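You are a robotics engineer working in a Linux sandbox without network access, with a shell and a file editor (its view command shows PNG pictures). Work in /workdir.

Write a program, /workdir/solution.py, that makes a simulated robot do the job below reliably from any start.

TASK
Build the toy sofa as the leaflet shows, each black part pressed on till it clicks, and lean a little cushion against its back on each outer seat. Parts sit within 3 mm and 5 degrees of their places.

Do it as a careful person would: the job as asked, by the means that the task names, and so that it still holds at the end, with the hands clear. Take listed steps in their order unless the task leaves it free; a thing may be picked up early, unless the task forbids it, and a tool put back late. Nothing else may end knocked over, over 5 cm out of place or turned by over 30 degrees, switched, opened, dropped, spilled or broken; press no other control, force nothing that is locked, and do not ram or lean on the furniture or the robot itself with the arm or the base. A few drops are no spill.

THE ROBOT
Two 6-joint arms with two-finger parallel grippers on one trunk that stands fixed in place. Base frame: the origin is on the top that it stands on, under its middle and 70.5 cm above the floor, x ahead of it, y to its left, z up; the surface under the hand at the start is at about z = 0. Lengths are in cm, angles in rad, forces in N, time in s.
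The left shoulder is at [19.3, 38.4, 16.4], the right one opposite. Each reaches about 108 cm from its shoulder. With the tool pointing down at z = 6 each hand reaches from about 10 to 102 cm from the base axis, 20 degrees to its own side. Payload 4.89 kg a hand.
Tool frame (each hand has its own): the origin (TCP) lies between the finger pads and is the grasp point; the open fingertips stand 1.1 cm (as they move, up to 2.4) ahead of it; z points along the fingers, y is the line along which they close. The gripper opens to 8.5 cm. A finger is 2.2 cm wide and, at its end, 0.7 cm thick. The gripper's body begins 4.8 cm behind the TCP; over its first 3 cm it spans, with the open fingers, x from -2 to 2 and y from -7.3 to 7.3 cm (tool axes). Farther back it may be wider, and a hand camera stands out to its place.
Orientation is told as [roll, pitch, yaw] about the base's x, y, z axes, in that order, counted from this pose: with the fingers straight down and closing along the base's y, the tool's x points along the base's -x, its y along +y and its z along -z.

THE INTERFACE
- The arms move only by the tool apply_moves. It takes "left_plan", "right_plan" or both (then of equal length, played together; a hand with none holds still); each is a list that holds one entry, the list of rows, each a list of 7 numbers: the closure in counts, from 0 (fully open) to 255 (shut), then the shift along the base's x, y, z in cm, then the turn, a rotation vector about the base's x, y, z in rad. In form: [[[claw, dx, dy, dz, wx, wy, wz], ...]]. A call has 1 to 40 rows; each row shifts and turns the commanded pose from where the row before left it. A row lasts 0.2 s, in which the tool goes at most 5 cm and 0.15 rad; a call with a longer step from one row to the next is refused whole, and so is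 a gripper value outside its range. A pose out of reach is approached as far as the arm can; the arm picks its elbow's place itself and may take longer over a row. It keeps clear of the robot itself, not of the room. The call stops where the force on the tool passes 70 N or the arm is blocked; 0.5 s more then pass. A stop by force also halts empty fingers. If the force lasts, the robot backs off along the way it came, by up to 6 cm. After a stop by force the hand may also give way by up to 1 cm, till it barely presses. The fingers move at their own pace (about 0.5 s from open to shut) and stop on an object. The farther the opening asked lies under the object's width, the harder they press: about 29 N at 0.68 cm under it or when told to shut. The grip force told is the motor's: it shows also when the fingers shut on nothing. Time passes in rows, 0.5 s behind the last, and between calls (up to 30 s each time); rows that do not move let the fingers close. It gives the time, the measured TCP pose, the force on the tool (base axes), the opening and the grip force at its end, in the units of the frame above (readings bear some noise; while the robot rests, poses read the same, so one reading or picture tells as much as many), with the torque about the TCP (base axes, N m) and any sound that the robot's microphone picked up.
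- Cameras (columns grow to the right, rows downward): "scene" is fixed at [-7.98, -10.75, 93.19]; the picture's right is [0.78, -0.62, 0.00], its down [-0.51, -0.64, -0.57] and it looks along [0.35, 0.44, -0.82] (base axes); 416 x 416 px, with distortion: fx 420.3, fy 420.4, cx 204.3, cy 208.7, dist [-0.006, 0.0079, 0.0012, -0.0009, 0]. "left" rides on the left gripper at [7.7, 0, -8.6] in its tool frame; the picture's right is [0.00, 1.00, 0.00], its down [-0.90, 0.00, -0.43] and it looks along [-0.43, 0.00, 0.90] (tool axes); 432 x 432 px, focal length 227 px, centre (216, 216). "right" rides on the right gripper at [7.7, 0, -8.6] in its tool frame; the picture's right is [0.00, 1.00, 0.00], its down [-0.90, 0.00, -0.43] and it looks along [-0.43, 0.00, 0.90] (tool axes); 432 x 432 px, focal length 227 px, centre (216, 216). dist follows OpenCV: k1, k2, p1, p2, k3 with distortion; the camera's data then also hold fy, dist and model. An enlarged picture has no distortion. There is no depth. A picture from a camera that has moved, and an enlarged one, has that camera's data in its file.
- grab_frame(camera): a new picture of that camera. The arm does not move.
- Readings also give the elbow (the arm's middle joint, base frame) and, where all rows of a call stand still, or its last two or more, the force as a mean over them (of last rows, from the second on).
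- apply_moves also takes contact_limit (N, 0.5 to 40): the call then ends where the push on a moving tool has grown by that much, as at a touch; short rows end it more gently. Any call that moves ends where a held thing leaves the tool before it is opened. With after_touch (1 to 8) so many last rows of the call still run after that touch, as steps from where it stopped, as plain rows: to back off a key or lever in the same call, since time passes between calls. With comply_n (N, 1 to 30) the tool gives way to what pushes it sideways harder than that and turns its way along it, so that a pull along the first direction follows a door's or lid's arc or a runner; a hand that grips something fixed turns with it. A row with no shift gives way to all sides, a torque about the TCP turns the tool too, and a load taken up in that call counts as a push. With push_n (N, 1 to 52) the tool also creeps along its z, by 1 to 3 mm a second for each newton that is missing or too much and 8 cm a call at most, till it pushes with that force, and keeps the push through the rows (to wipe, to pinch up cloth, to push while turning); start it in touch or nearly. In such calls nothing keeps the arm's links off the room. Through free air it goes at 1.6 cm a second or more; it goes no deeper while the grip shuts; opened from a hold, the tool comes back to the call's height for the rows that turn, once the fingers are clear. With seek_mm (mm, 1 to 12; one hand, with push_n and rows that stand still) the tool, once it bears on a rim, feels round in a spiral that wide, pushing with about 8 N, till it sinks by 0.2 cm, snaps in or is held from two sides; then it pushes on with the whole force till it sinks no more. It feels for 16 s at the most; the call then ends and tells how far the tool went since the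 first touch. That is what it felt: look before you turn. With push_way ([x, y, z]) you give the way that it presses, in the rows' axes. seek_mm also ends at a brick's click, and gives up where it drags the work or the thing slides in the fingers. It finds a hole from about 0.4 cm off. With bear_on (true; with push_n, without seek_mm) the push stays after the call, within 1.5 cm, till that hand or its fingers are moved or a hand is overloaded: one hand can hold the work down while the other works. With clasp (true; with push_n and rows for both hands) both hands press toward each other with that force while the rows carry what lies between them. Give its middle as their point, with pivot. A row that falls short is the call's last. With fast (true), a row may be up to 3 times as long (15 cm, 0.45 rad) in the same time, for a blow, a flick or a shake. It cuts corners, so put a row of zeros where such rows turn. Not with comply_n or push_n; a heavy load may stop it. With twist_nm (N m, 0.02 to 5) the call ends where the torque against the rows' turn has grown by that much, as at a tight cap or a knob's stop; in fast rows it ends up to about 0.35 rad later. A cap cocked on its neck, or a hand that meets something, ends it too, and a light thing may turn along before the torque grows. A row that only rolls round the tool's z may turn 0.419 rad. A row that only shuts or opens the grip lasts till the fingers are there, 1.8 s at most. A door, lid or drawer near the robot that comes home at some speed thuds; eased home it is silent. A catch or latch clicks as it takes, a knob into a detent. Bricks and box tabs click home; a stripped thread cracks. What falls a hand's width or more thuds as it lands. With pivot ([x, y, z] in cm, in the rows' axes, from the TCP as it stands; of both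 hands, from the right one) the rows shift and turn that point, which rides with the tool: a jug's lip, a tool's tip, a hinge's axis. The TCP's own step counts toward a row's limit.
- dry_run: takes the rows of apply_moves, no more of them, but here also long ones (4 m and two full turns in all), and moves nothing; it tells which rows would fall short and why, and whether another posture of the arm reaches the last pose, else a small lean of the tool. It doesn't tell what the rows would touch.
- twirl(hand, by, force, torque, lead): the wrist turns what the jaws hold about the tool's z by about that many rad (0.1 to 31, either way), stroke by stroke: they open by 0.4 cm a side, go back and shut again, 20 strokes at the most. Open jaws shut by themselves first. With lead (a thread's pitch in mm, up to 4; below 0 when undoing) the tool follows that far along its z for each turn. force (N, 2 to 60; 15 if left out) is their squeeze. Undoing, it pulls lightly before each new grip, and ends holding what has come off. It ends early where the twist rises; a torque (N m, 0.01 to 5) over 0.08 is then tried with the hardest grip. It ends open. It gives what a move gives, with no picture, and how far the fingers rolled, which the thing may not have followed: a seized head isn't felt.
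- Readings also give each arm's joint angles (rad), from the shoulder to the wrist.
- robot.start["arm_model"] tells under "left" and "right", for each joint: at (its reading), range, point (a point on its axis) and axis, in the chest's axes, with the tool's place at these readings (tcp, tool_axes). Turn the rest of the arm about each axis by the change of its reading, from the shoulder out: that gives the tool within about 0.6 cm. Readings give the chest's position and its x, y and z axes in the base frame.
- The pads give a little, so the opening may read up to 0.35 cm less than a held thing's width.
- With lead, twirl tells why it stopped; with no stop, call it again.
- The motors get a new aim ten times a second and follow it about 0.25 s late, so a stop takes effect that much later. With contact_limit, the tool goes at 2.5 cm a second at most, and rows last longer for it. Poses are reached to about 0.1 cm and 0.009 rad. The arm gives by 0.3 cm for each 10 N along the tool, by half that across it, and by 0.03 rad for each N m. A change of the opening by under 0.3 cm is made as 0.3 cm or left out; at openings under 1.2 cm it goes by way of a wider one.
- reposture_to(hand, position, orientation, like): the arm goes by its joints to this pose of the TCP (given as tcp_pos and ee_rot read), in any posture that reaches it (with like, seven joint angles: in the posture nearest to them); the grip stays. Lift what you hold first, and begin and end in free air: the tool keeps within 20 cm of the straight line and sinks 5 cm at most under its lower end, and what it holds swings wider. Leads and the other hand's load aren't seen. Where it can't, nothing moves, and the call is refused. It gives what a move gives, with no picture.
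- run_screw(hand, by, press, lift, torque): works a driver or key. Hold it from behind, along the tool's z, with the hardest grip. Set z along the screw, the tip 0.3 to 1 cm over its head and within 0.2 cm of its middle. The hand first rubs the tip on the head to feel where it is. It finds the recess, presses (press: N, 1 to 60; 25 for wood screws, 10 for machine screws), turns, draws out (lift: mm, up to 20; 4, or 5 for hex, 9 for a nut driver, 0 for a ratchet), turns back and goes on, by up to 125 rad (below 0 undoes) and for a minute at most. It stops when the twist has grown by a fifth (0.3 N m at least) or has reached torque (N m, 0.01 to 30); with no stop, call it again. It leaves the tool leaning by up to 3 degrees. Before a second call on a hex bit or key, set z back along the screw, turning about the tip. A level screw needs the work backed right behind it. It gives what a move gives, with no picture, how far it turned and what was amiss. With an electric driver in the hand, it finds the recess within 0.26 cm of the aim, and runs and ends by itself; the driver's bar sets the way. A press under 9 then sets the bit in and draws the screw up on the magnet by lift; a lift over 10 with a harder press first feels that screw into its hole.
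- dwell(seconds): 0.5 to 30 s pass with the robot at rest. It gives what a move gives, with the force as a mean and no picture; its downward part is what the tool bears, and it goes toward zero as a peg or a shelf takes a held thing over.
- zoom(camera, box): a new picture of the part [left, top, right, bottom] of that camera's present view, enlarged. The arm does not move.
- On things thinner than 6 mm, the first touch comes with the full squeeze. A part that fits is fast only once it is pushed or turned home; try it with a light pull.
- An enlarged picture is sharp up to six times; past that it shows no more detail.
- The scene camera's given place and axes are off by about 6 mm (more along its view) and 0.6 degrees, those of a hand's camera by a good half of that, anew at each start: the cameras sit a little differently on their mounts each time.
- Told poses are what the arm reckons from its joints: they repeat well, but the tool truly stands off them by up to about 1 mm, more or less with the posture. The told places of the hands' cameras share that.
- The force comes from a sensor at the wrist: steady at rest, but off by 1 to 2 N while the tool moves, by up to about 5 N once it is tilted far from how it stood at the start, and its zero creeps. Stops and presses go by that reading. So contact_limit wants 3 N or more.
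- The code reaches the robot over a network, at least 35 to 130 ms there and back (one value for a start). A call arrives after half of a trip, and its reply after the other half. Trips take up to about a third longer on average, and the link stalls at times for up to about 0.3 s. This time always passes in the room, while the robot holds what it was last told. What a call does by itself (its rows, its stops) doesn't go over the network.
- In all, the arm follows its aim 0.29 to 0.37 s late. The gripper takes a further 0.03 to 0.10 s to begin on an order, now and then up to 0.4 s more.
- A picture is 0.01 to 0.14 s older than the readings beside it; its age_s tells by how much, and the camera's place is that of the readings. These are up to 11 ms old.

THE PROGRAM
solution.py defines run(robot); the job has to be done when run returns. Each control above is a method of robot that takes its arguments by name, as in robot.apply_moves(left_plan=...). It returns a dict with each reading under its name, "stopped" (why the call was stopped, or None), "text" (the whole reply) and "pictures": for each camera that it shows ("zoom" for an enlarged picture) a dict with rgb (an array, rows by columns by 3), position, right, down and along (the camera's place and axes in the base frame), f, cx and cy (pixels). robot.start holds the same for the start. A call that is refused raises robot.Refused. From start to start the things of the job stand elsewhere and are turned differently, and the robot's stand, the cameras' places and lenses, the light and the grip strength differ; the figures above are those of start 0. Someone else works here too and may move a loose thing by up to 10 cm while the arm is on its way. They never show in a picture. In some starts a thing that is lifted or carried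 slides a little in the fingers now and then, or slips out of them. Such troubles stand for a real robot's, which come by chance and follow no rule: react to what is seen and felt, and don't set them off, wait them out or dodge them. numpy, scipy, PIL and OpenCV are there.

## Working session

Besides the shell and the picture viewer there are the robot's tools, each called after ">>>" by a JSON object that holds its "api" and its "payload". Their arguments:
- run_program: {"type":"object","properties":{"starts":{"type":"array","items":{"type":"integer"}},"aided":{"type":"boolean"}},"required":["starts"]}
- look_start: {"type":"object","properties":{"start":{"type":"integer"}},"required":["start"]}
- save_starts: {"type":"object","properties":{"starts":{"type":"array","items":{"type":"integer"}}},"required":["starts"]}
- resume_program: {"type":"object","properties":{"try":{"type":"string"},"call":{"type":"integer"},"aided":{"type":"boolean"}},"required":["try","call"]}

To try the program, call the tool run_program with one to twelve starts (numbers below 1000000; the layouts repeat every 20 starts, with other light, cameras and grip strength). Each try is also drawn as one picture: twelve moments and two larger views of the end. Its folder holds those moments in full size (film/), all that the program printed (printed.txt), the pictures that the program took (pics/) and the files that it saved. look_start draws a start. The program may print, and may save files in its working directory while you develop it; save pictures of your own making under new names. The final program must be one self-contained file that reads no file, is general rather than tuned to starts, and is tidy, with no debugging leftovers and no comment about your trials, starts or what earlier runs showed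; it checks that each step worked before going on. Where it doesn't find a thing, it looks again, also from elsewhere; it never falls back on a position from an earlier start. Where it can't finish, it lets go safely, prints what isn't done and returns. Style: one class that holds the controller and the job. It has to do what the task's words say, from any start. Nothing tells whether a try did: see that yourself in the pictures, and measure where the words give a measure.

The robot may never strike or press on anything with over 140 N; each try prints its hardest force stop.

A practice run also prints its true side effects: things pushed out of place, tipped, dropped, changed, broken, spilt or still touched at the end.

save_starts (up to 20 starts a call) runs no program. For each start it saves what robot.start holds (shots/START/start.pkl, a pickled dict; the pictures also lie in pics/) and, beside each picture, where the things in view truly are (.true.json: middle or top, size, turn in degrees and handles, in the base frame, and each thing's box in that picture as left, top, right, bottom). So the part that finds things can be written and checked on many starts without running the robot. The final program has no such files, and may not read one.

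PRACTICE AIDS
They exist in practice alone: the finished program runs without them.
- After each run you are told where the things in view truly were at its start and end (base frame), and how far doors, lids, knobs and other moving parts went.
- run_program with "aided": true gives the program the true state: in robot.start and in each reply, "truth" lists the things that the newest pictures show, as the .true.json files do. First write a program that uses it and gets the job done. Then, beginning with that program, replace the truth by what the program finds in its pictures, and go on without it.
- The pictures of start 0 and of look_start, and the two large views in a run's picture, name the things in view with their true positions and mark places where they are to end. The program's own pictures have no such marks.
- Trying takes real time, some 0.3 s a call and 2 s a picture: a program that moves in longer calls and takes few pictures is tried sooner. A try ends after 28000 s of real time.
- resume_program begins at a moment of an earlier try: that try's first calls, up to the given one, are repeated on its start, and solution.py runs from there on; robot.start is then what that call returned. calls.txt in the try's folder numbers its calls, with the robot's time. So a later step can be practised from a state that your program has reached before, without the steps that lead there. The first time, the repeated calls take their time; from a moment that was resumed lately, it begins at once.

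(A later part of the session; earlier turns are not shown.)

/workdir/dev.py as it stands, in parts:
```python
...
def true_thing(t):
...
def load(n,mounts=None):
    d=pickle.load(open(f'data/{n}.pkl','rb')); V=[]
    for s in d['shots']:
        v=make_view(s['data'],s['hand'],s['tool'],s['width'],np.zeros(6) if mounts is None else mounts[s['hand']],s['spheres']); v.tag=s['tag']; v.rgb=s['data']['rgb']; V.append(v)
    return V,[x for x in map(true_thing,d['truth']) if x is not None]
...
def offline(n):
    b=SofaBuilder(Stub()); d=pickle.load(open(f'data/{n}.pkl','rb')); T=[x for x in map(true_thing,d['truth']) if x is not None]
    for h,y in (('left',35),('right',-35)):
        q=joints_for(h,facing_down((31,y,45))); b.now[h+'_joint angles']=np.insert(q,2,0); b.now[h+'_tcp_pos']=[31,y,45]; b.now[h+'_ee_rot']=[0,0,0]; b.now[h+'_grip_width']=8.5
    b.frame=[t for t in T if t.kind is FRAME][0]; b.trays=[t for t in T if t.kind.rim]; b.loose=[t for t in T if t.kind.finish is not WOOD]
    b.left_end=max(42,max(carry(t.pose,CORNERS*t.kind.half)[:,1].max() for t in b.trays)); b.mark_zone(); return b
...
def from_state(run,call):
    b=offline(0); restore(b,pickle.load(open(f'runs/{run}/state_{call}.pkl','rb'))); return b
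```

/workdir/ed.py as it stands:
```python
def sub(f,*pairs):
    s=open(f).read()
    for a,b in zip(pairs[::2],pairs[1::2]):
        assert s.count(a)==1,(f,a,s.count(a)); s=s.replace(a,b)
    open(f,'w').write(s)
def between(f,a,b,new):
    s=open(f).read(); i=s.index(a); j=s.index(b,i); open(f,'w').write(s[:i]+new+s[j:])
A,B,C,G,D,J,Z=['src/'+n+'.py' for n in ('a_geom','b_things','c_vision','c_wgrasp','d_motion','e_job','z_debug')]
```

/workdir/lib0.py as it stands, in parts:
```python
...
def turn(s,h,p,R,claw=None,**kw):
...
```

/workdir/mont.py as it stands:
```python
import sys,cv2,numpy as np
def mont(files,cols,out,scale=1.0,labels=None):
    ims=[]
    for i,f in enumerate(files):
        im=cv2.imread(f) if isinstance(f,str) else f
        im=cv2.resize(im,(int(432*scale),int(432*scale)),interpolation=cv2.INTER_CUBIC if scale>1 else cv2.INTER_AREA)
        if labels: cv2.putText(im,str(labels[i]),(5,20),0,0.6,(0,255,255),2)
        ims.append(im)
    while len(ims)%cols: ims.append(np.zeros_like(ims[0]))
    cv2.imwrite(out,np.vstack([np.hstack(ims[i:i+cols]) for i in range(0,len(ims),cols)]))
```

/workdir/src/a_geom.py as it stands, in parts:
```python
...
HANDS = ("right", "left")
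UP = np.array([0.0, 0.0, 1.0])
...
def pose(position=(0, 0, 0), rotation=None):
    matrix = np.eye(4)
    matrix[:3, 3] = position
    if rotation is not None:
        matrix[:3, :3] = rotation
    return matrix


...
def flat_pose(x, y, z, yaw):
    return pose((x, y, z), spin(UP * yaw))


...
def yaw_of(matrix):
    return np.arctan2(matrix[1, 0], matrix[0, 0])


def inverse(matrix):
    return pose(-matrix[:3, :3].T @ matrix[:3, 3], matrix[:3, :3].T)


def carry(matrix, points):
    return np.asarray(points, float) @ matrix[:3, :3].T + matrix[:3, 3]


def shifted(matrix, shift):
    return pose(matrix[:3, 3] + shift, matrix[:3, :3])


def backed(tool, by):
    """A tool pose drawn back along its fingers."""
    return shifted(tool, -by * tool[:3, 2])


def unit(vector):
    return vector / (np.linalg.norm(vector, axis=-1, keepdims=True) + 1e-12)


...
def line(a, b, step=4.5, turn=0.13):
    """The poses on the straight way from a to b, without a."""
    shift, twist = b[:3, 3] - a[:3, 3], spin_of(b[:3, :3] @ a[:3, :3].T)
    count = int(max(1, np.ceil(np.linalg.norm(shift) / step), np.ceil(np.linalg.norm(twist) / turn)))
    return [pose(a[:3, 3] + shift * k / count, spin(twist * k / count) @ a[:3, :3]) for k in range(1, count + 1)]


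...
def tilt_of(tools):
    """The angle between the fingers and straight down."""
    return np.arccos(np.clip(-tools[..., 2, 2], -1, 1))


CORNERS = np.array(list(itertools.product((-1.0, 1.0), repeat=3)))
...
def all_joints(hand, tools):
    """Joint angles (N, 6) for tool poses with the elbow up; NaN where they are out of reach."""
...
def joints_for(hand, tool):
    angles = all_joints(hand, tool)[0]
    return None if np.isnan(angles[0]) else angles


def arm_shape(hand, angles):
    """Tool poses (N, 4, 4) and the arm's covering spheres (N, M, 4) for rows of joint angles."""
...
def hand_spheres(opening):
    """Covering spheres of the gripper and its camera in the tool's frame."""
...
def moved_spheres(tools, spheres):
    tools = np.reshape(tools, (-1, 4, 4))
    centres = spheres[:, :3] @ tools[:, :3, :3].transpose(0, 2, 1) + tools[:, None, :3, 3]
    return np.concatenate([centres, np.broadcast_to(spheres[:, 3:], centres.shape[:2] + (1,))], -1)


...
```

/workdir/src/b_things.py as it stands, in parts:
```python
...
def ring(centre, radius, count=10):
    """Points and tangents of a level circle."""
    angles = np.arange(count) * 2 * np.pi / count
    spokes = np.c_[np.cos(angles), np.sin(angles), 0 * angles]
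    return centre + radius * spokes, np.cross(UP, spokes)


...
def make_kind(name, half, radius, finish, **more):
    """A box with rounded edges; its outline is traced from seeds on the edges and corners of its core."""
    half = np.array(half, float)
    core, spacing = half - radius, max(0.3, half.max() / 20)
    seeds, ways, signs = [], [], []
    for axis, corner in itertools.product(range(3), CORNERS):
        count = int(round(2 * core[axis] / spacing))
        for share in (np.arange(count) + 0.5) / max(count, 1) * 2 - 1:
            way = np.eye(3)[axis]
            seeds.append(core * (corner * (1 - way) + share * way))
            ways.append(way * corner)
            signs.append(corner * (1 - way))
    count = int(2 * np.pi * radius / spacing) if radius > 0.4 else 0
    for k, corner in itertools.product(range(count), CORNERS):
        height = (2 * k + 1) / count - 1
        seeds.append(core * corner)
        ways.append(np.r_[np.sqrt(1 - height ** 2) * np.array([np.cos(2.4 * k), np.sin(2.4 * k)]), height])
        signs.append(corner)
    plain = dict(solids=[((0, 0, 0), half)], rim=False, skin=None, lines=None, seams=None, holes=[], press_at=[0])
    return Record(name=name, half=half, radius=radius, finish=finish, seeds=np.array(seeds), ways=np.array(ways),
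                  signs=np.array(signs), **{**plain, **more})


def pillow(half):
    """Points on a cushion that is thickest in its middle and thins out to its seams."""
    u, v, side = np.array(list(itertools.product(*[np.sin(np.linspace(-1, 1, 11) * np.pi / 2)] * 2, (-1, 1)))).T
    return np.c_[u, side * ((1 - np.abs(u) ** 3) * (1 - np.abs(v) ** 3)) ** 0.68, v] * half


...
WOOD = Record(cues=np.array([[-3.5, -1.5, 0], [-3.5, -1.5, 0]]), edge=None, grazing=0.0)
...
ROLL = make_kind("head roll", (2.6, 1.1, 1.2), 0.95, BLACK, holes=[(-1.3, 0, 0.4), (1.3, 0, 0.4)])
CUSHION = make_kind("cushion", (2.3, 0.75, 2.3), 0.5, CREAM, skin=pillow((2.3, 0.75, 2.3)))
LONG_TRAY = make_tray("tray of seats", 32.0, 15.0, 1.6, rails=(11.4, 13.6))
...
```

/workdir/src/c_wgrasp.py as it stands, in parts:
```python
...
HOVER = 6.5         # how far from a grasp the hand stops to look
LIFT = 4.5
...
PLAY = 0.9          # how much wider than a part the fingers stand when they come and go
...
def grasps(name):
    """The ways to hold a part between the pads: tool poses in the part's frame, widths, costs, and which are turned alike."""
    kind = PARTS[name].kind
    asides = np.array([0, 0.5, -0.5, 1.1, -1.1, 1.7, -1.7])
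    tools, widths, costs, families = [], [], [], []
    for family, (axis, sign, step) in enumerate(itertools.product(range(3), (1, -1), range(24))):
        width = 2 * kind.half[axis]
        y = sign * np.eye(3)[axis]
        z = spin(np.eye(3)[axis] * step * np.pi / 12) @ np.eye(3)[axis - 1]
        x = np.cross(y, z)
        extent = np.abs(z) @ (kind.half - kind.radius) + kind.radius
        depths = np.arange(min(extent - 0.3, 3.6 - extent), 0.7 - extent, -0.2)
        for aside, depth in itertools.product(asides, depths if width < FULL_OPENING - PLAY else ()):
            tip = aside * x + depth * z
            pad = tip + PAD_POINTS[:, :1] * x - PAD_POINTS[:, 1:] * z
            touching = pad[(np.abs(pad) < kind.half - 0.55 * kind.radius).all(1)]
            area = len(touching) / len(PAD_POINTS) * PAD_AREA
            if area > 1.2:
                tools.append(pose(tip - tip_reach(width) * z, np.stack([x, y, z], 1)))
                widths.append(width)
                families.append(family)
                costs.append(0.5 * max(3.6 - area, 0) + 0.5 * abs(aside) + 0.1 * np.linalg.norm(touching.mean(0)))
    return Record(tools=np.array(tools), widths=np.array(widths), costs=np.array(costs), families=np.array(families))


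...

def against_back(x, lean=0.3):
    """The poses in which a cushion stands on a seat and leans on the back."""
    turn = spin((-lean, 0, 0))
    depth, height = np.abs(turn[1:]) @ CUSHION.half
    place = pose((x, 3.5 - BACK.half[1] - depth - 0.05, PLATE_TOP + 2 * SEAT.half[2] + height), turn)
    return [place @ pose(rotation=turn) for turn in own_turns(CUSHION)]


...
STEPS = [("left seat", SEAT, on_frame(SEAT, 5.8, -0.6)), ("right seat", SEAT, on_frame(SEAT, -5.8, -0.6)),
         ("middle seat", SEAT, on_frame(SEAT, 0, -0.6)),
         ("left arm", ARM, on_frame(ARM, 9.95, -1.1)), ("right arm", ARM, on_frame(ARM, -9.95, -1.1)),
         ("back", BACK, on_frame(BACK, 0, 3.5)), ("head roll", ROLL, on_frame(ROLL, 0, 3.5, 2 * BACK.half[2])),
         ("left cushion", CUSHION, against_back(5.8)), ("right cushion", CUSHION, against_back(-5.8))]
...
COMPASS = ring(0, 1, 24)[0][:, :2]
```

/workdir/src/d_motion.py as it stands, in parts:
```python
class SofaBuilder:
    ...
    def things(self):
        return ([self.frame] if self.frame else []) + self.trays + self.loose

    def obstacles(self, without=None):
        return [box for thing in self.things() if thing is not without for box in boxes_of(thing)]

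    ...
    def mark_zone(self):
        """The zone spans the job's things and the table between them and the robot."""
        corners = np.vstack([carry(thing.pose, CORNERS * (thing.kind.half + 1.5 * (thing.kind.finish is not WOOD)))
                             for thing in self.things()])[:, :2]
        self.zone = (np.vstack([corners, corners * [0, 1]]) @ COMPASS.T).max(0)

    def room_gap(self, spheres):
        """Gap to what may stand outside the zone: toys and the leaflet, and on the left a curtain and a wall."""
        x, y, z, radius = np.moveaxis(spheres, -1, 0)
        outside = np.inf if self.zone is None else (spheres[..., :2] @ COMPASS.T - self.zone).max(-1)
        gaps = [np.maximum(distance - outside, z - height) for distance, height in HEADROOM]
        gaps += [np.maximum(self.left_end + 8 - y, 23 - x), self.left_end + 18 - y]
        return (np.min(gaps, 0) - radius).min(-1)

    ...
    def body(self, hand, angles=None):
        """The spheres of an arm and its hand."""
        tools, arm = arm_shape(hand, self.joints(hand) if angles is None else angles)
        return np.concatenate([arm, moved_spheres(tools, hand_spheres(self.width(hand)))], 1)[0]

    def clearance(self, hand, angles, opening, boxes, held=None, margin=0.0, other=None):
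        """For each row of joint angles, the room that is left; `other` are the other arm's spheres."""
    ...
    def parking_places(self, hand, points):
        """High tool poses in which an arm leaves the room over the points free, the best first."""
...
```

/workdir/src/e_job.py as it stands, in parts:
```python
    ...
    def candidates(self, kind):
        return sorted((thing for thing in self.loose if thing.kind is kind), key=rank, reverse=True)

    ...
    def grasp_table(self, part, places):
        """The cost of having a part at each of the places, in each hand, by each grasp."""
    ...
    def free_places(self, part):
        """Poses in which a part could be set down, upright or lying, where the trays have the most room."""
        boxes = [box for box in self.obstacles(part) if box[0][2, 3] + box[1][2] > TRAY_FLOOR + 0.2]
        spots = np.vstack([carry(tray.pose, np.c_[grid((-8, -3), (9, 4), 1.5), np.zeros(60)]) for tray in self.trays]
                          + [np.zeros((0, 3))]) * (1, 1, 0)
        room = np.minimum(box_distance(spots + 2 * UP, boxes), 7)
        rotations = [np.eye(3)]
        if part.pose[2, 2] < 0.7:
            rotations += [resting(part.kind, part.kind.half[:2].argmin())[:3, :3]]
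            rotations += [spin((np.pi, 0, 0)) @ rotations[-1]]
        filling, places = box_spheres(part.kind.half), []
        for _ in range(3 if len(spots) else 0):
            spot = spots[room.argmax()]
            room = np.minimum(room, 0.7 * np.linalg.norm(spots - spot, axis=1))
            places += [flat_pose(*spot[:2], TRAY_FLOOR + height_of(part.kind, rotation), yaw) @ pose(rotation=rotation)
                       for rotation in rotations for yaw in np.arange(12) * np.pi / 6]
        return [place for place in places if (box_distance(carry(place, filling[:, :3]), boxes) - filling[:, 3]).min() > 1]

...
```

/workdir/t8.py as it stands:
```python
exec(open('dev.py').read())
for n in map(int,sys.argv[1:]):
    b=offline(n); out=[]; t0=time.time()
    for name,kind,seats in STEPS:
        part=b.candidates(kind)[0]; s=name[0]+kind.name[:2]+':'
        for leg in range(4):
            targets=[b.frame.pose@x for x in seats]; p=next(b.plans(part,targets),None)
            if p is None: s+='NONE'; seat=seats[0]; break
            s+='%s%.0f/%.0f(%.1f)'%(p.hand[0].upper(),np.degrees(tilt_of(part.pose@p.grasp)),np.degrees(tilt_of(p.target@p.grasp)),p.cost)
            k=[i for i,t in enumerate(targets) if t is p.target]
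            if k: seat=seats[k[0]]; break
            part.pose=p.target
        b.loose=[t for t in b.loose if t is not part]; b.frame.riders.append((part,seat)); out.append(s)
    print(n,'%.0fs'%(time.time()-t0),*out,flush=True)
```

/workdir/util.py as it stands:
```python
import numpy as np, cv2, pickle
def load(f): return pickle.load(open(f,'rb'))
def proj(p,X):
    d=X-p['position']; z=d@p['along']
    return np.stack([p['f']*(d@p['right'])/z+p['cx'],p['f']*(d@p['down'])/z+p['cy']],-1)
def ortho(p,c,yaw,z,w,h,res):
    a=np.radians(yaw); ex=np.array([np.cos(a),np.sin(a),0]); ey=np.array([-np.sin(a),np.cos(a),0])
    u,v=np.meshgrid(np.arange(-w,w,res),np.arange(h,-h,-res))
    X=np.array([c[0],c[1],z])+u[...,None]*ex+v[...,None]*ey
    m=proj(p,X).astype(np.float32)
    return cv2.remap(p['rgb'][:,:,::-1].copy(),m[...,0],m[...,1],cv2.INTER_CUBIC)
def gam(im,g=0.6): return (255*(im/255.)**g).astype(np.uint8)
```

View /workdir/v/b.png

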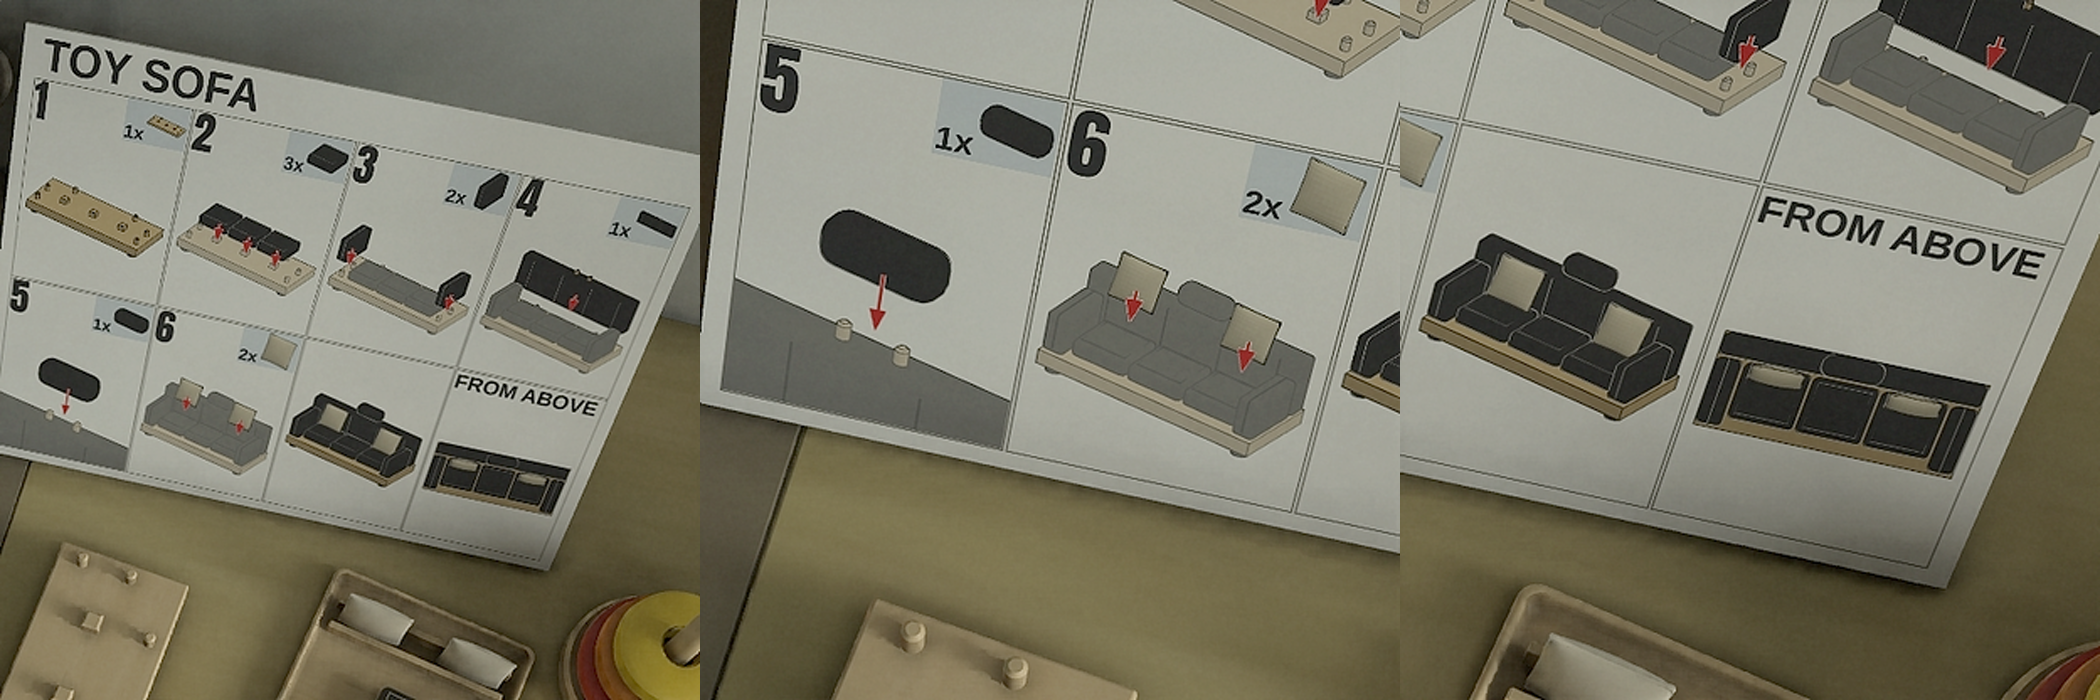

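```bash
cd /workdir && python3 - <<'E'
import cv2,numpy as np
from util import gam
im=cv2.imread('runs/002_start18/pics/007_zoom.png'); print(im.shape)
s=im.shape[0]/700
src=(np.float32([(1723,330),(1992,384),(1956,479),(1693,421)])-[1400,0])*s
k=60; dst=np.float32([(-11.1,-4.7),(11.1,-4.7),(11.1,4.7),(-11.1,4.7)])*k+[13*k,6*k]
H=cv2.getPerspectiveTransform(src.astype(np.float32),dst.astype(np.float32))
o=gam(cv2.warpPerspective(im,H,(26*k,12*k),flags=cv2.INTER_CUBIC),.6)
for y in (4.6,2.4,2,1,0,-3.4): cv2.line(o,(0,int((6-y)*k)),(26*k,int((6-y)*k)),(0,0,255),1); cv2.putText(o,str(y),(2,int((6-y)*k)),0,.5,(0,0,255))
for x in (-8.1,-3.5,3.5,8.1): cv2.line(o,(int((13+x)*k),0),(int((13+x)*k),12*k),(255,0,0),1)
cv2.imwrite('v/b.png',o)
E
```

```text
(416, 416, 3)
```

View /workdir/v/b.png

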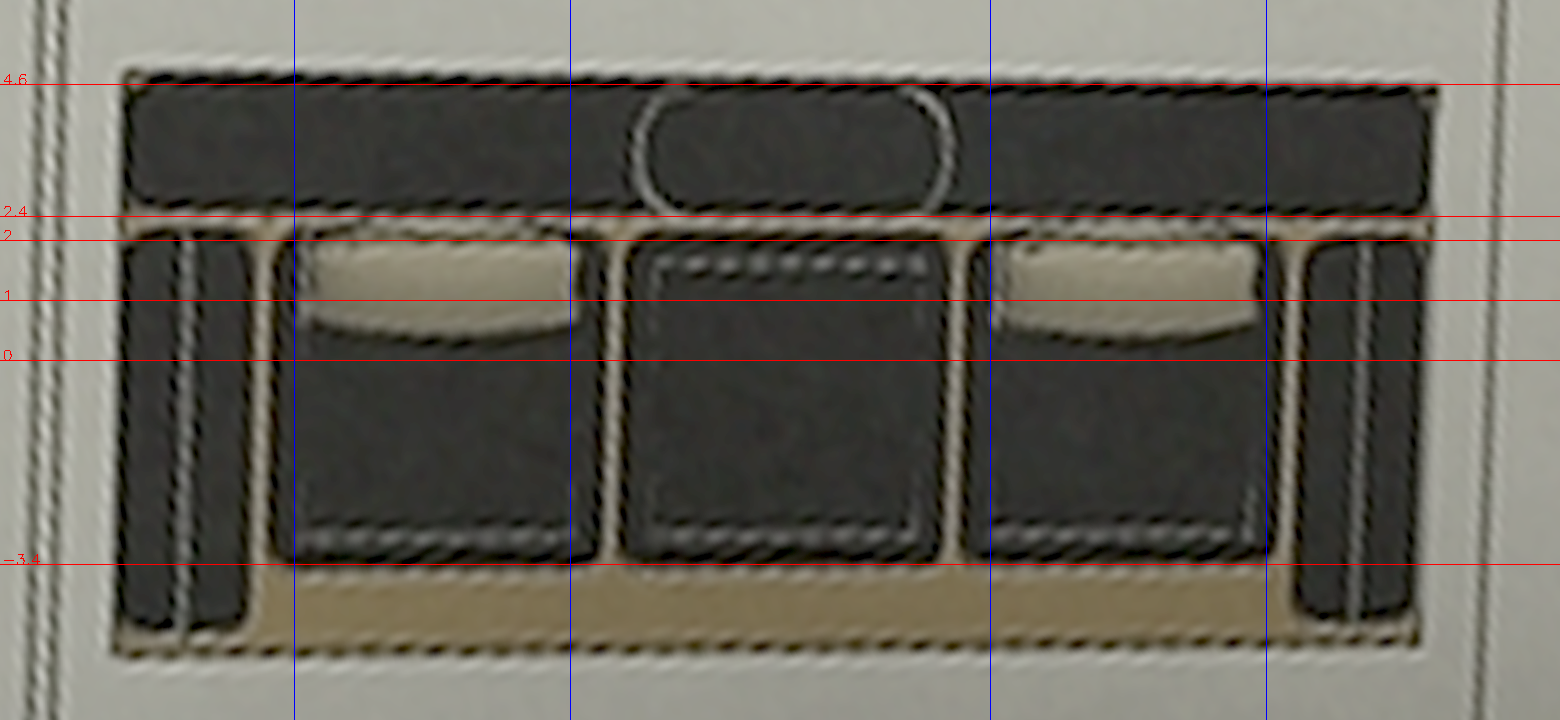

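```bash
cd /workdir && python3 - <<'E'
exec(open('ed.py').read())
sub(G,'''def against_back(x, lean=0.3):''','''def against_back(x, lean=0.28):''',
'''    depth, height = np.abs(turn[1:]) @ CUSHION.half
''','''    _, depth, height = (CUSHION.skin @ turn.T).max(0)
''',
'''            if area > 1.2:''','''            if area > (0.7 if kind is CUSHION else 1.2):''',
'''    asides = np.array([0, 0.5, -0.5, 1.1, -1.1, 1.7, -1.7])
''','''    asides = np.linspace(-1, 1, 9) if kind is CUSHION else np.array([0, 0.5, -0.5, 1.1, -1.1, 1.7, -1.7])
''')
E
cat > t12.py <<'E'
exec(open('dev.py').read())
b=from_state('013_start4',294)
part=b.candidates(CUSHION)[0]; seats=STEPS[-1][2]; targets=[b.frame.pose@s for s in seats]
print(seats[0][:3,3])
known=grasps('cushion'); print(len(known.tools))
T=b.grasp_table(part,[part.pose]+targets); print(np.isfinite(T).sum(2))
boxes=b.obstacles(part)
for k in range(1,len(T)):
  for side,g in zip(*np.nonzero(np.isfinite(T[0]+T[k]))):
    out=[]
    for P in (part.pose,targets[k-1]):
        tool=P@known.tools[g]; tools=[tool, backed(tool, 1.5), backed(tool, 3.5), backed(tool, HOVER), shifted(tool, LIFT * UP)]
        A=all_joints(HANDS[side],tools)
        pk=b.parking_places(HANDS[1-side],[P[:3,3]]); other=b.body(HANDS[1-side],joints_for(HANDS[1-side],pk[0]))
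        c=b.clearance(HANDS[side],A,known.widths[g]+PLAY,boxes,other=other)
        t,arm=arm_shape(HANDS[side],A); sp=np.concatenate([arm[:,12:],moved_spheres(t,hand_spheres(known.widths[g]+PLAY))],1)
        out+=[round(np.degrees(tilt_of(tool))),round(c.min(),2),round(b.room_gap(sp).min(),2)]
    print(k,HANDS[side],known.families[g],known.widths[g],known.tools[g][:3,3],round(T[0,side,g]+T[k,side,g],2),out)
E
python3 t12.py | head -90
```

```text
[-5.8   1.36  5.01]
14136
[[2379 2370]
 [  14   14]
 [  14   14]
 [  14   14]
 [  14   14]
 [  14   14]
 [  14   14]
 [  14   14]
 [  14   14]]
3 right 10 4.6 [0.   1.36 2.36] 3.14 [30, -4.53, -4.53, 14, 0.15, 2.7]
3 right 10 4.6 [0.   1.46 2.53] 2.89 [30, -4.53, -4.53, 14, 0.28, 2.89]
3 right 10 4.6 [0.   1.56 2.71] 2.85 [30, -4.53, -4.53, 14, 0.33, 3.09]
3 right 10 4.6 [0.   1.68 2.41] 3.14 [30, -4.54, -4.54, 14, 0.28, 2.83]
3 right 11 4.6 [0.   1.22 2.62] 3.07 [15, -0.28, -0.28, 1, 0.12, 2.98]
3 right 11 4.6 [0.   1.27 2.81] 2.96 [15, -0.09, -0.09, 1, 0.19, 3.18]
3 right 11 4.6 [0.   1.41 2.36] 2.67 [15, -0.54, -0.54, 1, 0.27, 2.79]
3 left 10 4.6 [0.   1.36 2.36] 2.82 [30, -0.71, -0.71, 14, 0.15, 2.7]
3 left 10 4.6 [0.   1.46 2.53] 2.57 [30, -0.54, -0.54, 14, 0.28, 2.89]
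3 left 10 4.6 [0.   1.56 2.71] 2.52 [30, -0.37, -0.37, 14, 0.33, 3.09]
3 left 10 4.6 [0.   1.68 2.41] 2.81 [30, -0.67, -0.67, 14, 0.28, 2.83]
3 left 11 4.6 [0.   1.22 2.62] 2.91 [15, -0.13, -0.13, 1, 0.12, 2.98]
3 left 11 4.6 [0.   1.27 2.81] 2.8 [15, 0.07, 0.07, 1, 0.19, 3.18]
3 left 11 4.6 [0.   1.41 2.36] 2.5 [15, -0.39, -0.39, 1, 0.27, 2.79]
3 left 34 4.6 [-0.    1.68  2.41] 2.91 [30, -0.67, -0.67, 14, 0.28, 2.83]
3 left 34 4.6 [0.   1.36 2.36] 2.92 [30, -0.71, -0.71, 14, 0.15, 2.7]
3 left 34 4.6 [0.   1.46 2.53] 2.67 [30, -0.54, -0.54, 14, 0.28, 2.89]
3 left 34 4.6 [0.   1.56 2.71] 2.62 [30, -0.37, -0.37, 14, 0.33, 3.09]
3 left 35 4.6 [-0.    1.41  2.36] 2.61 [15, -0.39, -0.39, 1, 0.27, 2.79]
3 left 35 4.6 [-0.    1.22  2.62] 3.01 [15, -0.13, -0.13, 1, 0.12, 2.98]
3 left 35 4.6 [-0.    1.27  2.81] 2.9 [15, 0.07, 0.07, 1, 0.19, 3.18]
4 right 13 4.6 [ 0.   -1.41  2.36] 2.45 [15, -2.21, -2.21, 1, 0.27, 2.79]
4 right 13 4.6 [ 0.   -1.22  2.62] 2.86 [15, -2.02, -2.02, 1, 0.12, 2.98]
4 right 13 4.6 [ 0.   -1.27  2.81] 2.75 [15, -2.0, -2.0, 1, 0.19, 3.18]
4 right 14 4.6 [ 0.   -1.68  2.41] 2.72 [30, -4.69, -4.69, 14, 0.28, 2.83]
4 right 14 4.6 [-0.   -1.36  2.36] 2.73 [30, -4.52, -4.52, 14, 0.15, 2.7]
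4 right 14 4.6 [-0.   -1.46  2.53] 2.48 [30, -4.48, -4.48, 14, 0.28, 2.89]
4 right 14 4.6 [-0.   -1.56  2.71] 2.43 [30, -4.43, -4.43, 14, 0.33, 3.09]
4 left 13 4.6 [ 0.   -1.41  2.36] 2.75 [15, -2.21, -2.21, 1, 0.27, 2.79]
4 left 13 4.6 [ 0.   -1.22  2.62] 3.15 [15, -2.02, -2.02, 1, 0.12, 2.98]
4 left 13 4.6 [ 0.   -1.27  2.81] 3.04 [15, -2.0, -2.0, 1, 0.19, 3.18]
4 left 14 4.6 [ 0.   -1.68  2.41] 3.32 [30, -4.69, -4.69, 14, 0.28, 2.83]
4 left 14 4.6 [-0.   -1.36  2.36] 3.31 [30, -4.52, -4.52, 14, 0.15, 2.7]
4 left 14 4.6 [-0.   -1.46  2.53] 3.06 [30, -4.48, -4.48, 14, 0.28, 2.89]
4 left 14 4.6 [-0.   -1.56  2.71] 3.02 [30, -4.43, -4.43, 14, 0.33, 3.09]
4 left 37 4.6 [ 0.   -1.22  2.62] 3.1 [15, -5.06, -5.06, 1, 0.12, 2.98]
4 left 37 4.6 [ 0.   -1.27  2.81] 2.99 [15, -4.87, -4.87, 1, 0.19, 3.18]
4 left 37 4.6 [ 0.   -1.41  2.36] 2.7 [15, -5.32, -5.32, 1, 0.27, 2.79]
4 left 38 4.6 [ 0.   -1.36  2.36] 3.27 [30, -7.49, -7.49, 14, 0.15, 2.7]
4 left 38 4.6 [ 0.   -1.46  2.53] 3.02 [30, -7.59, -7.59, 14, 0.28, 2.89]
4 left 38 4.6 [ 0.   -1.56  2.71] 2.98 [30, -7.69, -7.69, 14, 0.33, 3.09]
4 left 38 4.6 [ 0.   -1.68  2.41] 3.28 [30, -7.81, -7.81, 14, 0.28, 2.83]
```

```bash
cd /workdir && cat > t13.py <<'E'
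exec(open('dev.py').read())
import json,collections
d=pickle.load(open('data/4.pkl','rb'))
for t in d['truth']:
    if true_thing(t) is None: print({k:v for k,v in t.items() if k!='box'})
b=offline(4)
for t in b.trays+b.candidates(CUSHION): print(t.kind.name,t.pose[:3,3],np.degrees(yaw_of(t.pose)))
E
python3 t13.py | cut -c1-220
```

```text
{'name': 'yellow stacking ring', 'centre': [50.0, -37.5, 6.1], 'size': [8.4, 8.4, 1.8], 'yaw': -90.0, 'tilt': 0, 'foot_top_z': [5.2, 7.0]}
{'name': 'grey plush raccoon', 'centre': [71.9, 27.6, 9.0], 'corners': [[78.1, 31.4, 12.8], [66.2, 35.8, 3.1], [63.7, 23.9, 2.9], [74.3, 16.3, 16.7]], 'top_z': 20.7}
{'name': 'green and orange spiky ball', 'centre': [57.9, 31.9, 5.9], 'size': [10.9, 10.9, 10.9], 'yaw': 11.0, 'tilt': 20, 'foot_top_z': [-1.5, 13.2]}
{'name': 'toy sofa leaflet', 'centre': [65.2, -7.8, 13.3], 'size': [42.0, 19.3, 26.5], 'yaw': -90.0, 'tilt': 0, 'foot_top_z': [0.0, 26.5]}
{'name': 'orange stacking ring', 'centre': [50.0, -37.5, 4.3], 'size': [9.6, 9.6, 1.8], 'yaw': -90.0, 'tilt': 0, 'foot_top_z': [3.4, 5.2]}
{'name': 'teal fish ball', 'centre': [47.8, 33.4, 5.2], 'size': [9.5, 9.5, 9.5], 'yaw': -90.0, 'tilt': 0, 'foot_top_z': [0.4, 9.9]}
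{'name': 'pink and blue spiky ball', 'centre': [53.5, 41.9, 5.9], 'size': [10.9, 10.9, 10.9], 'yaw': 13.0, 'tilt': 83, 'foot_top_z': [-0.4, 12.1]}
{'name': 'red stacking ring', 'centre': [50.0, -37.5, 2.5], 'size': [10.8, 10.8, 1.8], 'yaw': -90.0, 'tilt': 0, 'foot_top_z': [1.6, 3.4]}
{'name': 'ring stacker', 'centre': [50.0, -37.5, 7.2], 'size': [12.0, 12.0, 14.3], 'yaw': -90.0, 'tilt': 0, 'foot_top_z': [0.0, 14.3]}
{'name': 'clear scalloped dish', 'centre': [53.1, 35.8, 1.5], 'size': [22.6, 22.6, 3.0], 'yaw': -90.0, 'tilt': 0, 'foot_top_z': [0.0, 3.0]}
{'name': 'green stacking ring', 'centre': [36.5, -36.5, 0.9], 'size': [7.2, 7.2, 1.8], 'yaw': -90.0, 'tilt': 0, 'foot_top_z': [0.0, 1.8]}
{'name': 'blue stacking ring', 'centre': [28.5, -42.0, 0.9], 'size': [6.0, 6.0, 1.8], 'yaw': -90.0, 'tilt': 0, 'foot_top_z': [0.0, 1.8]}
{'name': 'left birch drawer', 'centre': [8.1, -20.6, -11.4], 'handles': [[-10.0, -20.6, -9.5]], 'moves': 'slides', 'axis': [-1.0, 0.0, 0.0], 'now': 0.0, 'shut_open': [0.0, 30.4]}
{'name': 'red cube block', 'centre': [33.0, -49.0, 1.6], 'size': [3.2, 3.2, 3.2], 'yaw': -90.0, 'tilt': 0, 'foot_top_z': [0.0, 3.2]}
{'name': 'top grey drawer', 'centre': [7.4, 23.6, -13.8], 'handles': [[-10.0, 23.6, -11.6]], 'moves': 'slides', 'axis': [-1.0, 0.0, 0.0], 'now': 0.0, 'shut_open': [0.0, 29.6]}
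tray of arms [28.3 26.   1.2] -77.0
tray of seats [ 34.7 -21.2   1.4] 1.0000000000000013
cushion [ 47.1 -17.4   2.8] -89.0
cushion [ 47.2 -24.8   2.8] -89.0
```

```bash
cd /workdir && cat > t13.py <<'E'
exec(open('dev.py').read())
import json,collections
def surroundings(n):
    T={}
    for f in glob.glob(f'shots/{n}/pics/*.true.json'):
        j=json.load(open(f)); j=j['things'] if isinstance(j,dict) else j
        for t in j: T[t['name']]=t
    for t in pickle.load(open(f'data/{n}.pkl','rb'))['truth']: T[t['name']]=t
    out={}
    for name,t in T.items():
        if true_thing(t) is not None or 'drawer' in name or 'centre' not in t: continue
        c=np.array(t['centre'])
        if 'leaflet' in name:
            s=t['size']; P=np.array([[c[0]-s[1]/2+k*s[1]*.8,c[1]+y,k*s[2]] for k in np.linspace(0,1,20) for y in np.linspace(-21,21,9)])
        elif 'ball' in name:
            P=c+unit(np.random.default_rng(0).normal(size=(400,3)))*t['size'][0]/2
        elif name=='ring stacker': P=np.vstack([ring(np.r_[c[:2],14.3],1.3)[0],ring(np.r_[c[:2],1.6],6)[0]])
        elif 'corners' in t: P=np.c_[np.array(t['corners'])[:,:2],np.full(4,t['top_z'])]
        elif 'size' in t and t['size'][0]==t['size'][1]: P=ring(np.r_[c[:2],t['foot_top_z'][1]],t['size'][0]/2,20)[0]
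        elif 'size' in t: P=carry(flat_pose(*c,np.radians(t['yaw'])),CORNERS*np.array(t['size'])/2)
        else: continue
        out[name]=P
    return out
if __name__=='__main__':
  env=collections.defaultdict(lambda:(0,''))
  for n in range(20):
    b=offline(n); S=surroundings(n)
    for name,P in S.items():
        o=(P[:,:2]@COMPASS.T-b.zone).max(1)
        for d,z in zip(o,P[:,2]):
            k=int(np.floor(d))
            if z>env[k][0]: env[k]=(round(z,1),name+str(n))
    cu=sorted(b.candidates(CUSHION),key=lambda t:t.pose[1,3]); tr=[t for t in b.trays if t.kind is LONG_TRAY][0]
    print(n,tr.pose[:2,3],round(np.degrees(yaw_of(tr.pose))),[carry(inverse(tr.pose),c.pose[:3,3])[:2] for c in cu],'leaf',S['toy sofa leaflet'][0,0]-cu[0].pose[0,3] if 'toy sofa leaflet' in S else None,'stacker',S['ring stacker'][:10].mean(0)[:2]-cu[0].pose[:2,3] if 'ring stacker' in S else None)
  for k in sorted(env)[:24]: print(k,env[k])
E
python3 t13.py | cut -c1-220
```

```text
0 [35.  12.8] 0 [array([12.5, -3.7]), array([12.5,  3.7])] leaf 6.649999999999999 stacker [  2.5 -11.6]
1 [ 30.  -22.2] 0 [array([12.5, -3.7]), array([12.5,  3.7])] leaf 6.850000000000001 stacker [  2.5 -11.6]
2 [ 30.  -22.2] 0 [array([12.5, -3.7]), array([12.5,  3.7])] leaf 7.050000000000004 stacker [  2.5 -11.6]
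3 [ 30.8 -21.6] -1 [array([12.56, -3.58]), array([12.54,  3.82])] leaf 8.550000000000004 stacker [  1.7 -12.1]
4 [ 34.7 -21.2] 1 [array([12.44, -3.82]), array([12.46,  3.58])] leaf 8.350000000000001 stacker [  2.8 -12.7]
5 [ 35.  -17.2] 0 [array([12.5, -3.7]), array([12.5,  3.7])] leaf 8.250000000000007 stacker [  2.5 -11.6]
6 [ 35.  -22.2] 0 [array([12.5, -3.7]), array([12.5,  3.7])] leaf 5.25 stacker [  2.5 -11.6]
7 [29.2 20. ] 5 [array([12.52, -3.71]), array([12.47,  3.73])] leaf 8.850000000000001 stacker [  3.  -14.9]
8 [ 30.  -22.2] 0 [array([12.5, -3.7]), array([12.5,  3.7])] leaf 8.649999999999999 stacker [  2.5 -11.6]
9 [ 34.7 -16. ] 4 [array([12.47, -3.78]), array([12.58,  3.63])] leaf 7.8500000000000085 stacker [  2.6 -13.6]
10 [ 29.5 -19.4] -5 [array([12.47, -3.73]), array([12.53,  3.61])] leaf 7.149999999999999 stacker [  3.4 -13.3]
11 [ 35.3 -16.3] -4 [array([12.58, -3.63]), array([12.57,  3.69])] leaf 6.75 stacker [  2.4 -11.7]
12 [34.5  3.5] 0 [array([12.5, -3.7]), array([12.5,  3.7])] leaf 8.649999999999999 stacker [  3.  -12.3]
13 [ 35.1 -14. ] 8 [array([12.52, -3.58]), array([12.45,  3.8 ])] leaf 8.050000000000004 stacker [  2.  -16.7]
14 [36.1 23.9] -1 [array([12.57, -3.68]), array([12.54,  3.72])] leaf 5.950000000000003 stacker [  1.4 -12.5]
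15 [ 28.9 -21.9] 1 [array([12.54, -3.72]), array([12.57,  3.68])] leaf 8.050000000000004 stacker [  3.5 -12.1]
16 [ 35.  -17.2] 0 [array([12.5, -3.7]), array([12.5,  3.7])] leaf 7.449999999999996 stacker [  2.5 -11.6]
17 [30.  17.8] 0 [array([12.5, -3.7]), array([12.5,  3.7])] leaf 9.950000000000003 stacker [  2.5 -11.6]
18 [ 35.  -14.7] -9 [array([12.53, -3.69]), array([12.48,  3.7 ])] leaf 8.250000000000007 stacker [  3.2 -12.2]
19 [ 29.5 -22.3] 0 [array([12.5, -3.7]), array([12.4,  3.7])] leaf 10.050000000000004 stacker [  3.  -11.5]
0 (3.0, 'clear scalloped dish2')
1 (7.8, 'teal fish ball19')
2 (8.8, 'teal fish ball19')
3 (9.3, 'teal fish ball19')
4 (9.8, 'teal fish ball3')
5 (14.3, 'ring stacker16')
6 (14.3, 'ring stacker0')
7 (14.3, 'ring stacker0')
8 (14.3, 'ring stacker0')
9 (14.3, 'ring stacker0')
10 (15.3, 'toy sofa leaflet6')
11 (16.7, 'toy sofa leaflet6')
12 (18.1, 'toy sofa leaflet14')
13 (20.9, 'toy sofa leaflet6')
14 (22.3, 'toy sofa leaflet6')
15 (23.7, 'toy sofa leaflet6')
16 (25.1, 'toy sofa leaflet14')
17 (26.5, 'toy sofa leaflet6')
18 (26.5, 'toy sofa leaflet0')
19 (26.5, 'toy sofa leaflet0')
20 (26.5, 'toy sofa leaflet0')
21 (26.5, 'toy sofa leaflet0')
22 (26.5, 'toy sofa leaflet1')
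23 (26.5, 'toy sofa leaflet0')
```

```bash
cd /workdir && python3 - <<'E'
exec(open('ed.py').read())
sub(D,'''        corners = np.vstack([carry(thing.pose, CORNERS * (thing.kind.half + 1.5 * (thing.kind.finish is not WOOD)))
                             for thing in self.things()])[:, :2]
        self.zone = (np.vstack([corners, corners * [0, 1]]) @ COMPASS.T).max(0)
''','''        corners = np.vstack([carry(thing.pose, CORNERS * (thing.kind.half + thing.kind.berth))
                             for thing in self.things()])[:, :2]
        self.zone = (np.vstack([corners, corners * [0, 1]]) @ COMPASS.T).max(0)
''')
sub(B,'''holes=[], press_at=[0])''','''holes=[], press_at=[0],
                 berth=0.0 if finish is WOOD else 1.5)''',
'''skin=pillow((2.3, 0.75, 2.3)))''','''skin=pillow((2.3, 0.75, 2.3)), berth=3.0)''')
sub(J,'''        rotations = [np.eye(3)]
        if part.pose[2, 2] < 0.7:
''','''        rotations = [] if part.kind is CUSHION else [np.eye(3)]
        if part.pose[2, 2] < 0.7 or not rotations:
''')
E
(python3 t8.py 0 1 2 3 4 5 6 7 8 9 > v/o1.txt &  python3 t8.py 10 11 12 13 14 15 16 17 18 19 > v/o2.txt; wait); cat v/o1.txt v/o2.txt
```

```text
0 26s lse:R0/0(2.4) rse:R0/0(2.5) mse:L0/0(2.6) lar:L0/0(6.9)L30/60(5.1) rar:R0/0(7.1)R45/45(5.0) bba:L0/0(2.4) hhe:L0/0(2.7) lcu:R30/14(4.8) rcu:L15/1(5.1)
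1 18s lse:L0/0(2.4) rse:L0/0(2.3) mse:L0/0(2.0) lar:R0/0(6.5)R30/60(4.9) rar:R0/0(1.6) bba:R0/0(1.7) hhe:R0/0(1.9) lcu:L30/14(4.8) rcu:L15/1(4.8)
2 18s lse:L0/0(2.4) rse:L0/0(2.3) mse:L0/0(2.0) lar:NONE rar:R0/0(6.9)R60/30(4.6) bba:R0/0(1.8) hhe:R0/0(2.0) lcu:L15/1(4.8) rcu:L30/14(4.8)
3 79s lse:L0/0(2.4) rse:L0/0(2.3) mse:L0/0(3.5) lar:L0/0(5.9)L45/45(4.2) rar:L15/15(7.0)R45/45(4.8) bba:R0/0(1.7) hhe:R0/0(1.9) lcu:L30/14(4.8) rcu:L15/1(4.8)
4 14s lse:L0/0(2.3) rse:L0/0(2.3) mse:L0/0(2.0) lar:R0/0(6.5)R45/45(4.8) rar:R0/0(1.6) bba:R0/0(1.7) hhe:R0/0(1.9) lcu:L30/14(4.7) rcu:L30/14(4.7)
5 11s lse:L0/0(2.4) rse:L0/0(2.5) mse:R0/0(1.9) lar:R0/0(7.4)L45/45(4.2) rar:R45/45(5.0) bba:R0/0(1.8) hhe:R0/0(2.0) lcu:L30/14(4.8) rcu:L15/1(4.8)
6 10s lse:L0/0(2.4) rse:L0/0(2.4) mse:L0/0(1.9) lar:R0/0(1.8) rar:R15/15(6.6)R60/30(4.3) bba:R0/0(1.8) hhe:R0/0(2.0) lcu:R15/1(4.8) rcu:L30/14(4.8)
7 15s lse:L0/0(3.3) rse:R0/0(3.0) mse:L0/0(2.8) lar:L0/0(2.0) rar:L15/15(7.6)L45/45(5.2) bba:L0/0(2.4) hhe:L15/15(2.5) lcu:L15/1(5.4) rcu:L30/14(5.8)
8 44s lse:L0/0(2.4) rse:L0/0(2.3) mse:L0/0(2.0) lar:R0/0(7.6)R60/30(4.6) rar:NONE bba:R0/0(1.7) hhe:R0/0(1.9) lcu:L15/1(4.8) rcu:L30/14(4.8)
9 13s lse:L0/0(3.4) rse:L0/0(2.3) mse:R0/0(1.9) lar:R15/15(7.6)R60/30(4.6) rar:R0/0(6.2)L45/45(4.3) bba:R0/0(1.8) hhe:R0/0(1.9) lcu:L30/14(4.7) rcu:L30/14(4.8)
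10 18s lse:L0/0(2.4) rse:L0/0(2.3) mse:L0/0(2.0) lar:R0/0(6.3)R60/30(4.6) rar:R15/15(1.9) bba:R0/0(1.8) hhe:R0/0(1.9) lcu:L15/1(4.8) rcu:L15/1(4.8)
11 19s lse:L0/0(2.3) rse:L0/0(2.3) mse:L0/0(1.9) lar:R0/0(7.0)R45/45(5.2) rar:R0/0(5.9)R60/30(4.1) bba:R0/0(1.9) hhe:R0/0(2.0) lcu:R15/1(4.7) rcu:L30/14(4.8)
12 15s lse:R0/0(2.4) rse:R0/0(2.3) mse:R0/0(2.0) lar:L15/15(7.2)R60/30(4.5) rar:L45/45(5.2) bba:L0/0(2.4) hhe:L0/0(2.6) lcu:R30/14(4.7) rcu:L30/14(5.2)
13 19s lse:L0/0(2.4) rse:L0/0(2.3) mse:R0/0(1.9) lar:R0/0(6.8)R60/30(4.5) rar:R0/0(6.6)R60/30(4.5) bba:R0/0(1.8) hhe:R0/0(1.9) lcu:L30/14(4.7) rcu:L30/14(4.7)
14 21s lse:L0/0(3.2) rse:R0/0(3.0) mse:L0/0(2.6) lar:L15/15(1.9) rar:L15/15(7.5)L30/60(5.0) bba:L0/0(2.2) hhe:L0/0(2.4) lcu:L15/1(5.2) rcu:L15/1(5.5)
15 13s lse:L0/0(2.3) rse:L0/0(2.3) mse:L0/0(2.0) lar:R0/0(2.4) rar:L15/15(7.2)R60/30(4.5) bba:R0/0(1.8) hhe:R0/0(1.9) lcu:L30/14(4.8) rcu:L30/14(4.8)
16 16s lse:L0/0(2.4) rse:L0/0(2.3) mse:L0/0(1.9) lar:R30/60(5.2) rar:R15/15(8.0)R45/45(5.2) bba:R0/0(1.8) hhe:R0/0(1.9) lcu:L15/1(4.8) rcu:L30/14(4.8)
17 28s lse:R0/0(2.4) rse:R15/15(4.2) mse:R15/15(2.8) lar:L15/15(2.3) rar:L0/0(7.0)R45/45(5.0) bba:L0/0(2.7) hhe:L0/0(2.8) lcu:R30/14(4.8) rcu:NONE
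18 12s lse:L0/0(2.7) rse:L0/0(2.3) mse:L0/0(1.9) lar:R0/0(5.8)R60/30(4.2) rar:R45/45(5.2) bba:R0/0(1.8) hhe:R0/0(1.9) lcu:L15/1(4.8) rcu:L30/14(4.8)
19 18s lse:L0/0(2.3) rse:L0/0(2.3) mse:L0/0(2.0) lar:R0/0(6.5)R60/30(4.5) rar:L0/0(6.4)R60/30(4.5) bba:R0/0(1.7) hhe:R0/0(1.9) lcu:L30/14(4.7) rcu:L30/14(4.7)
```

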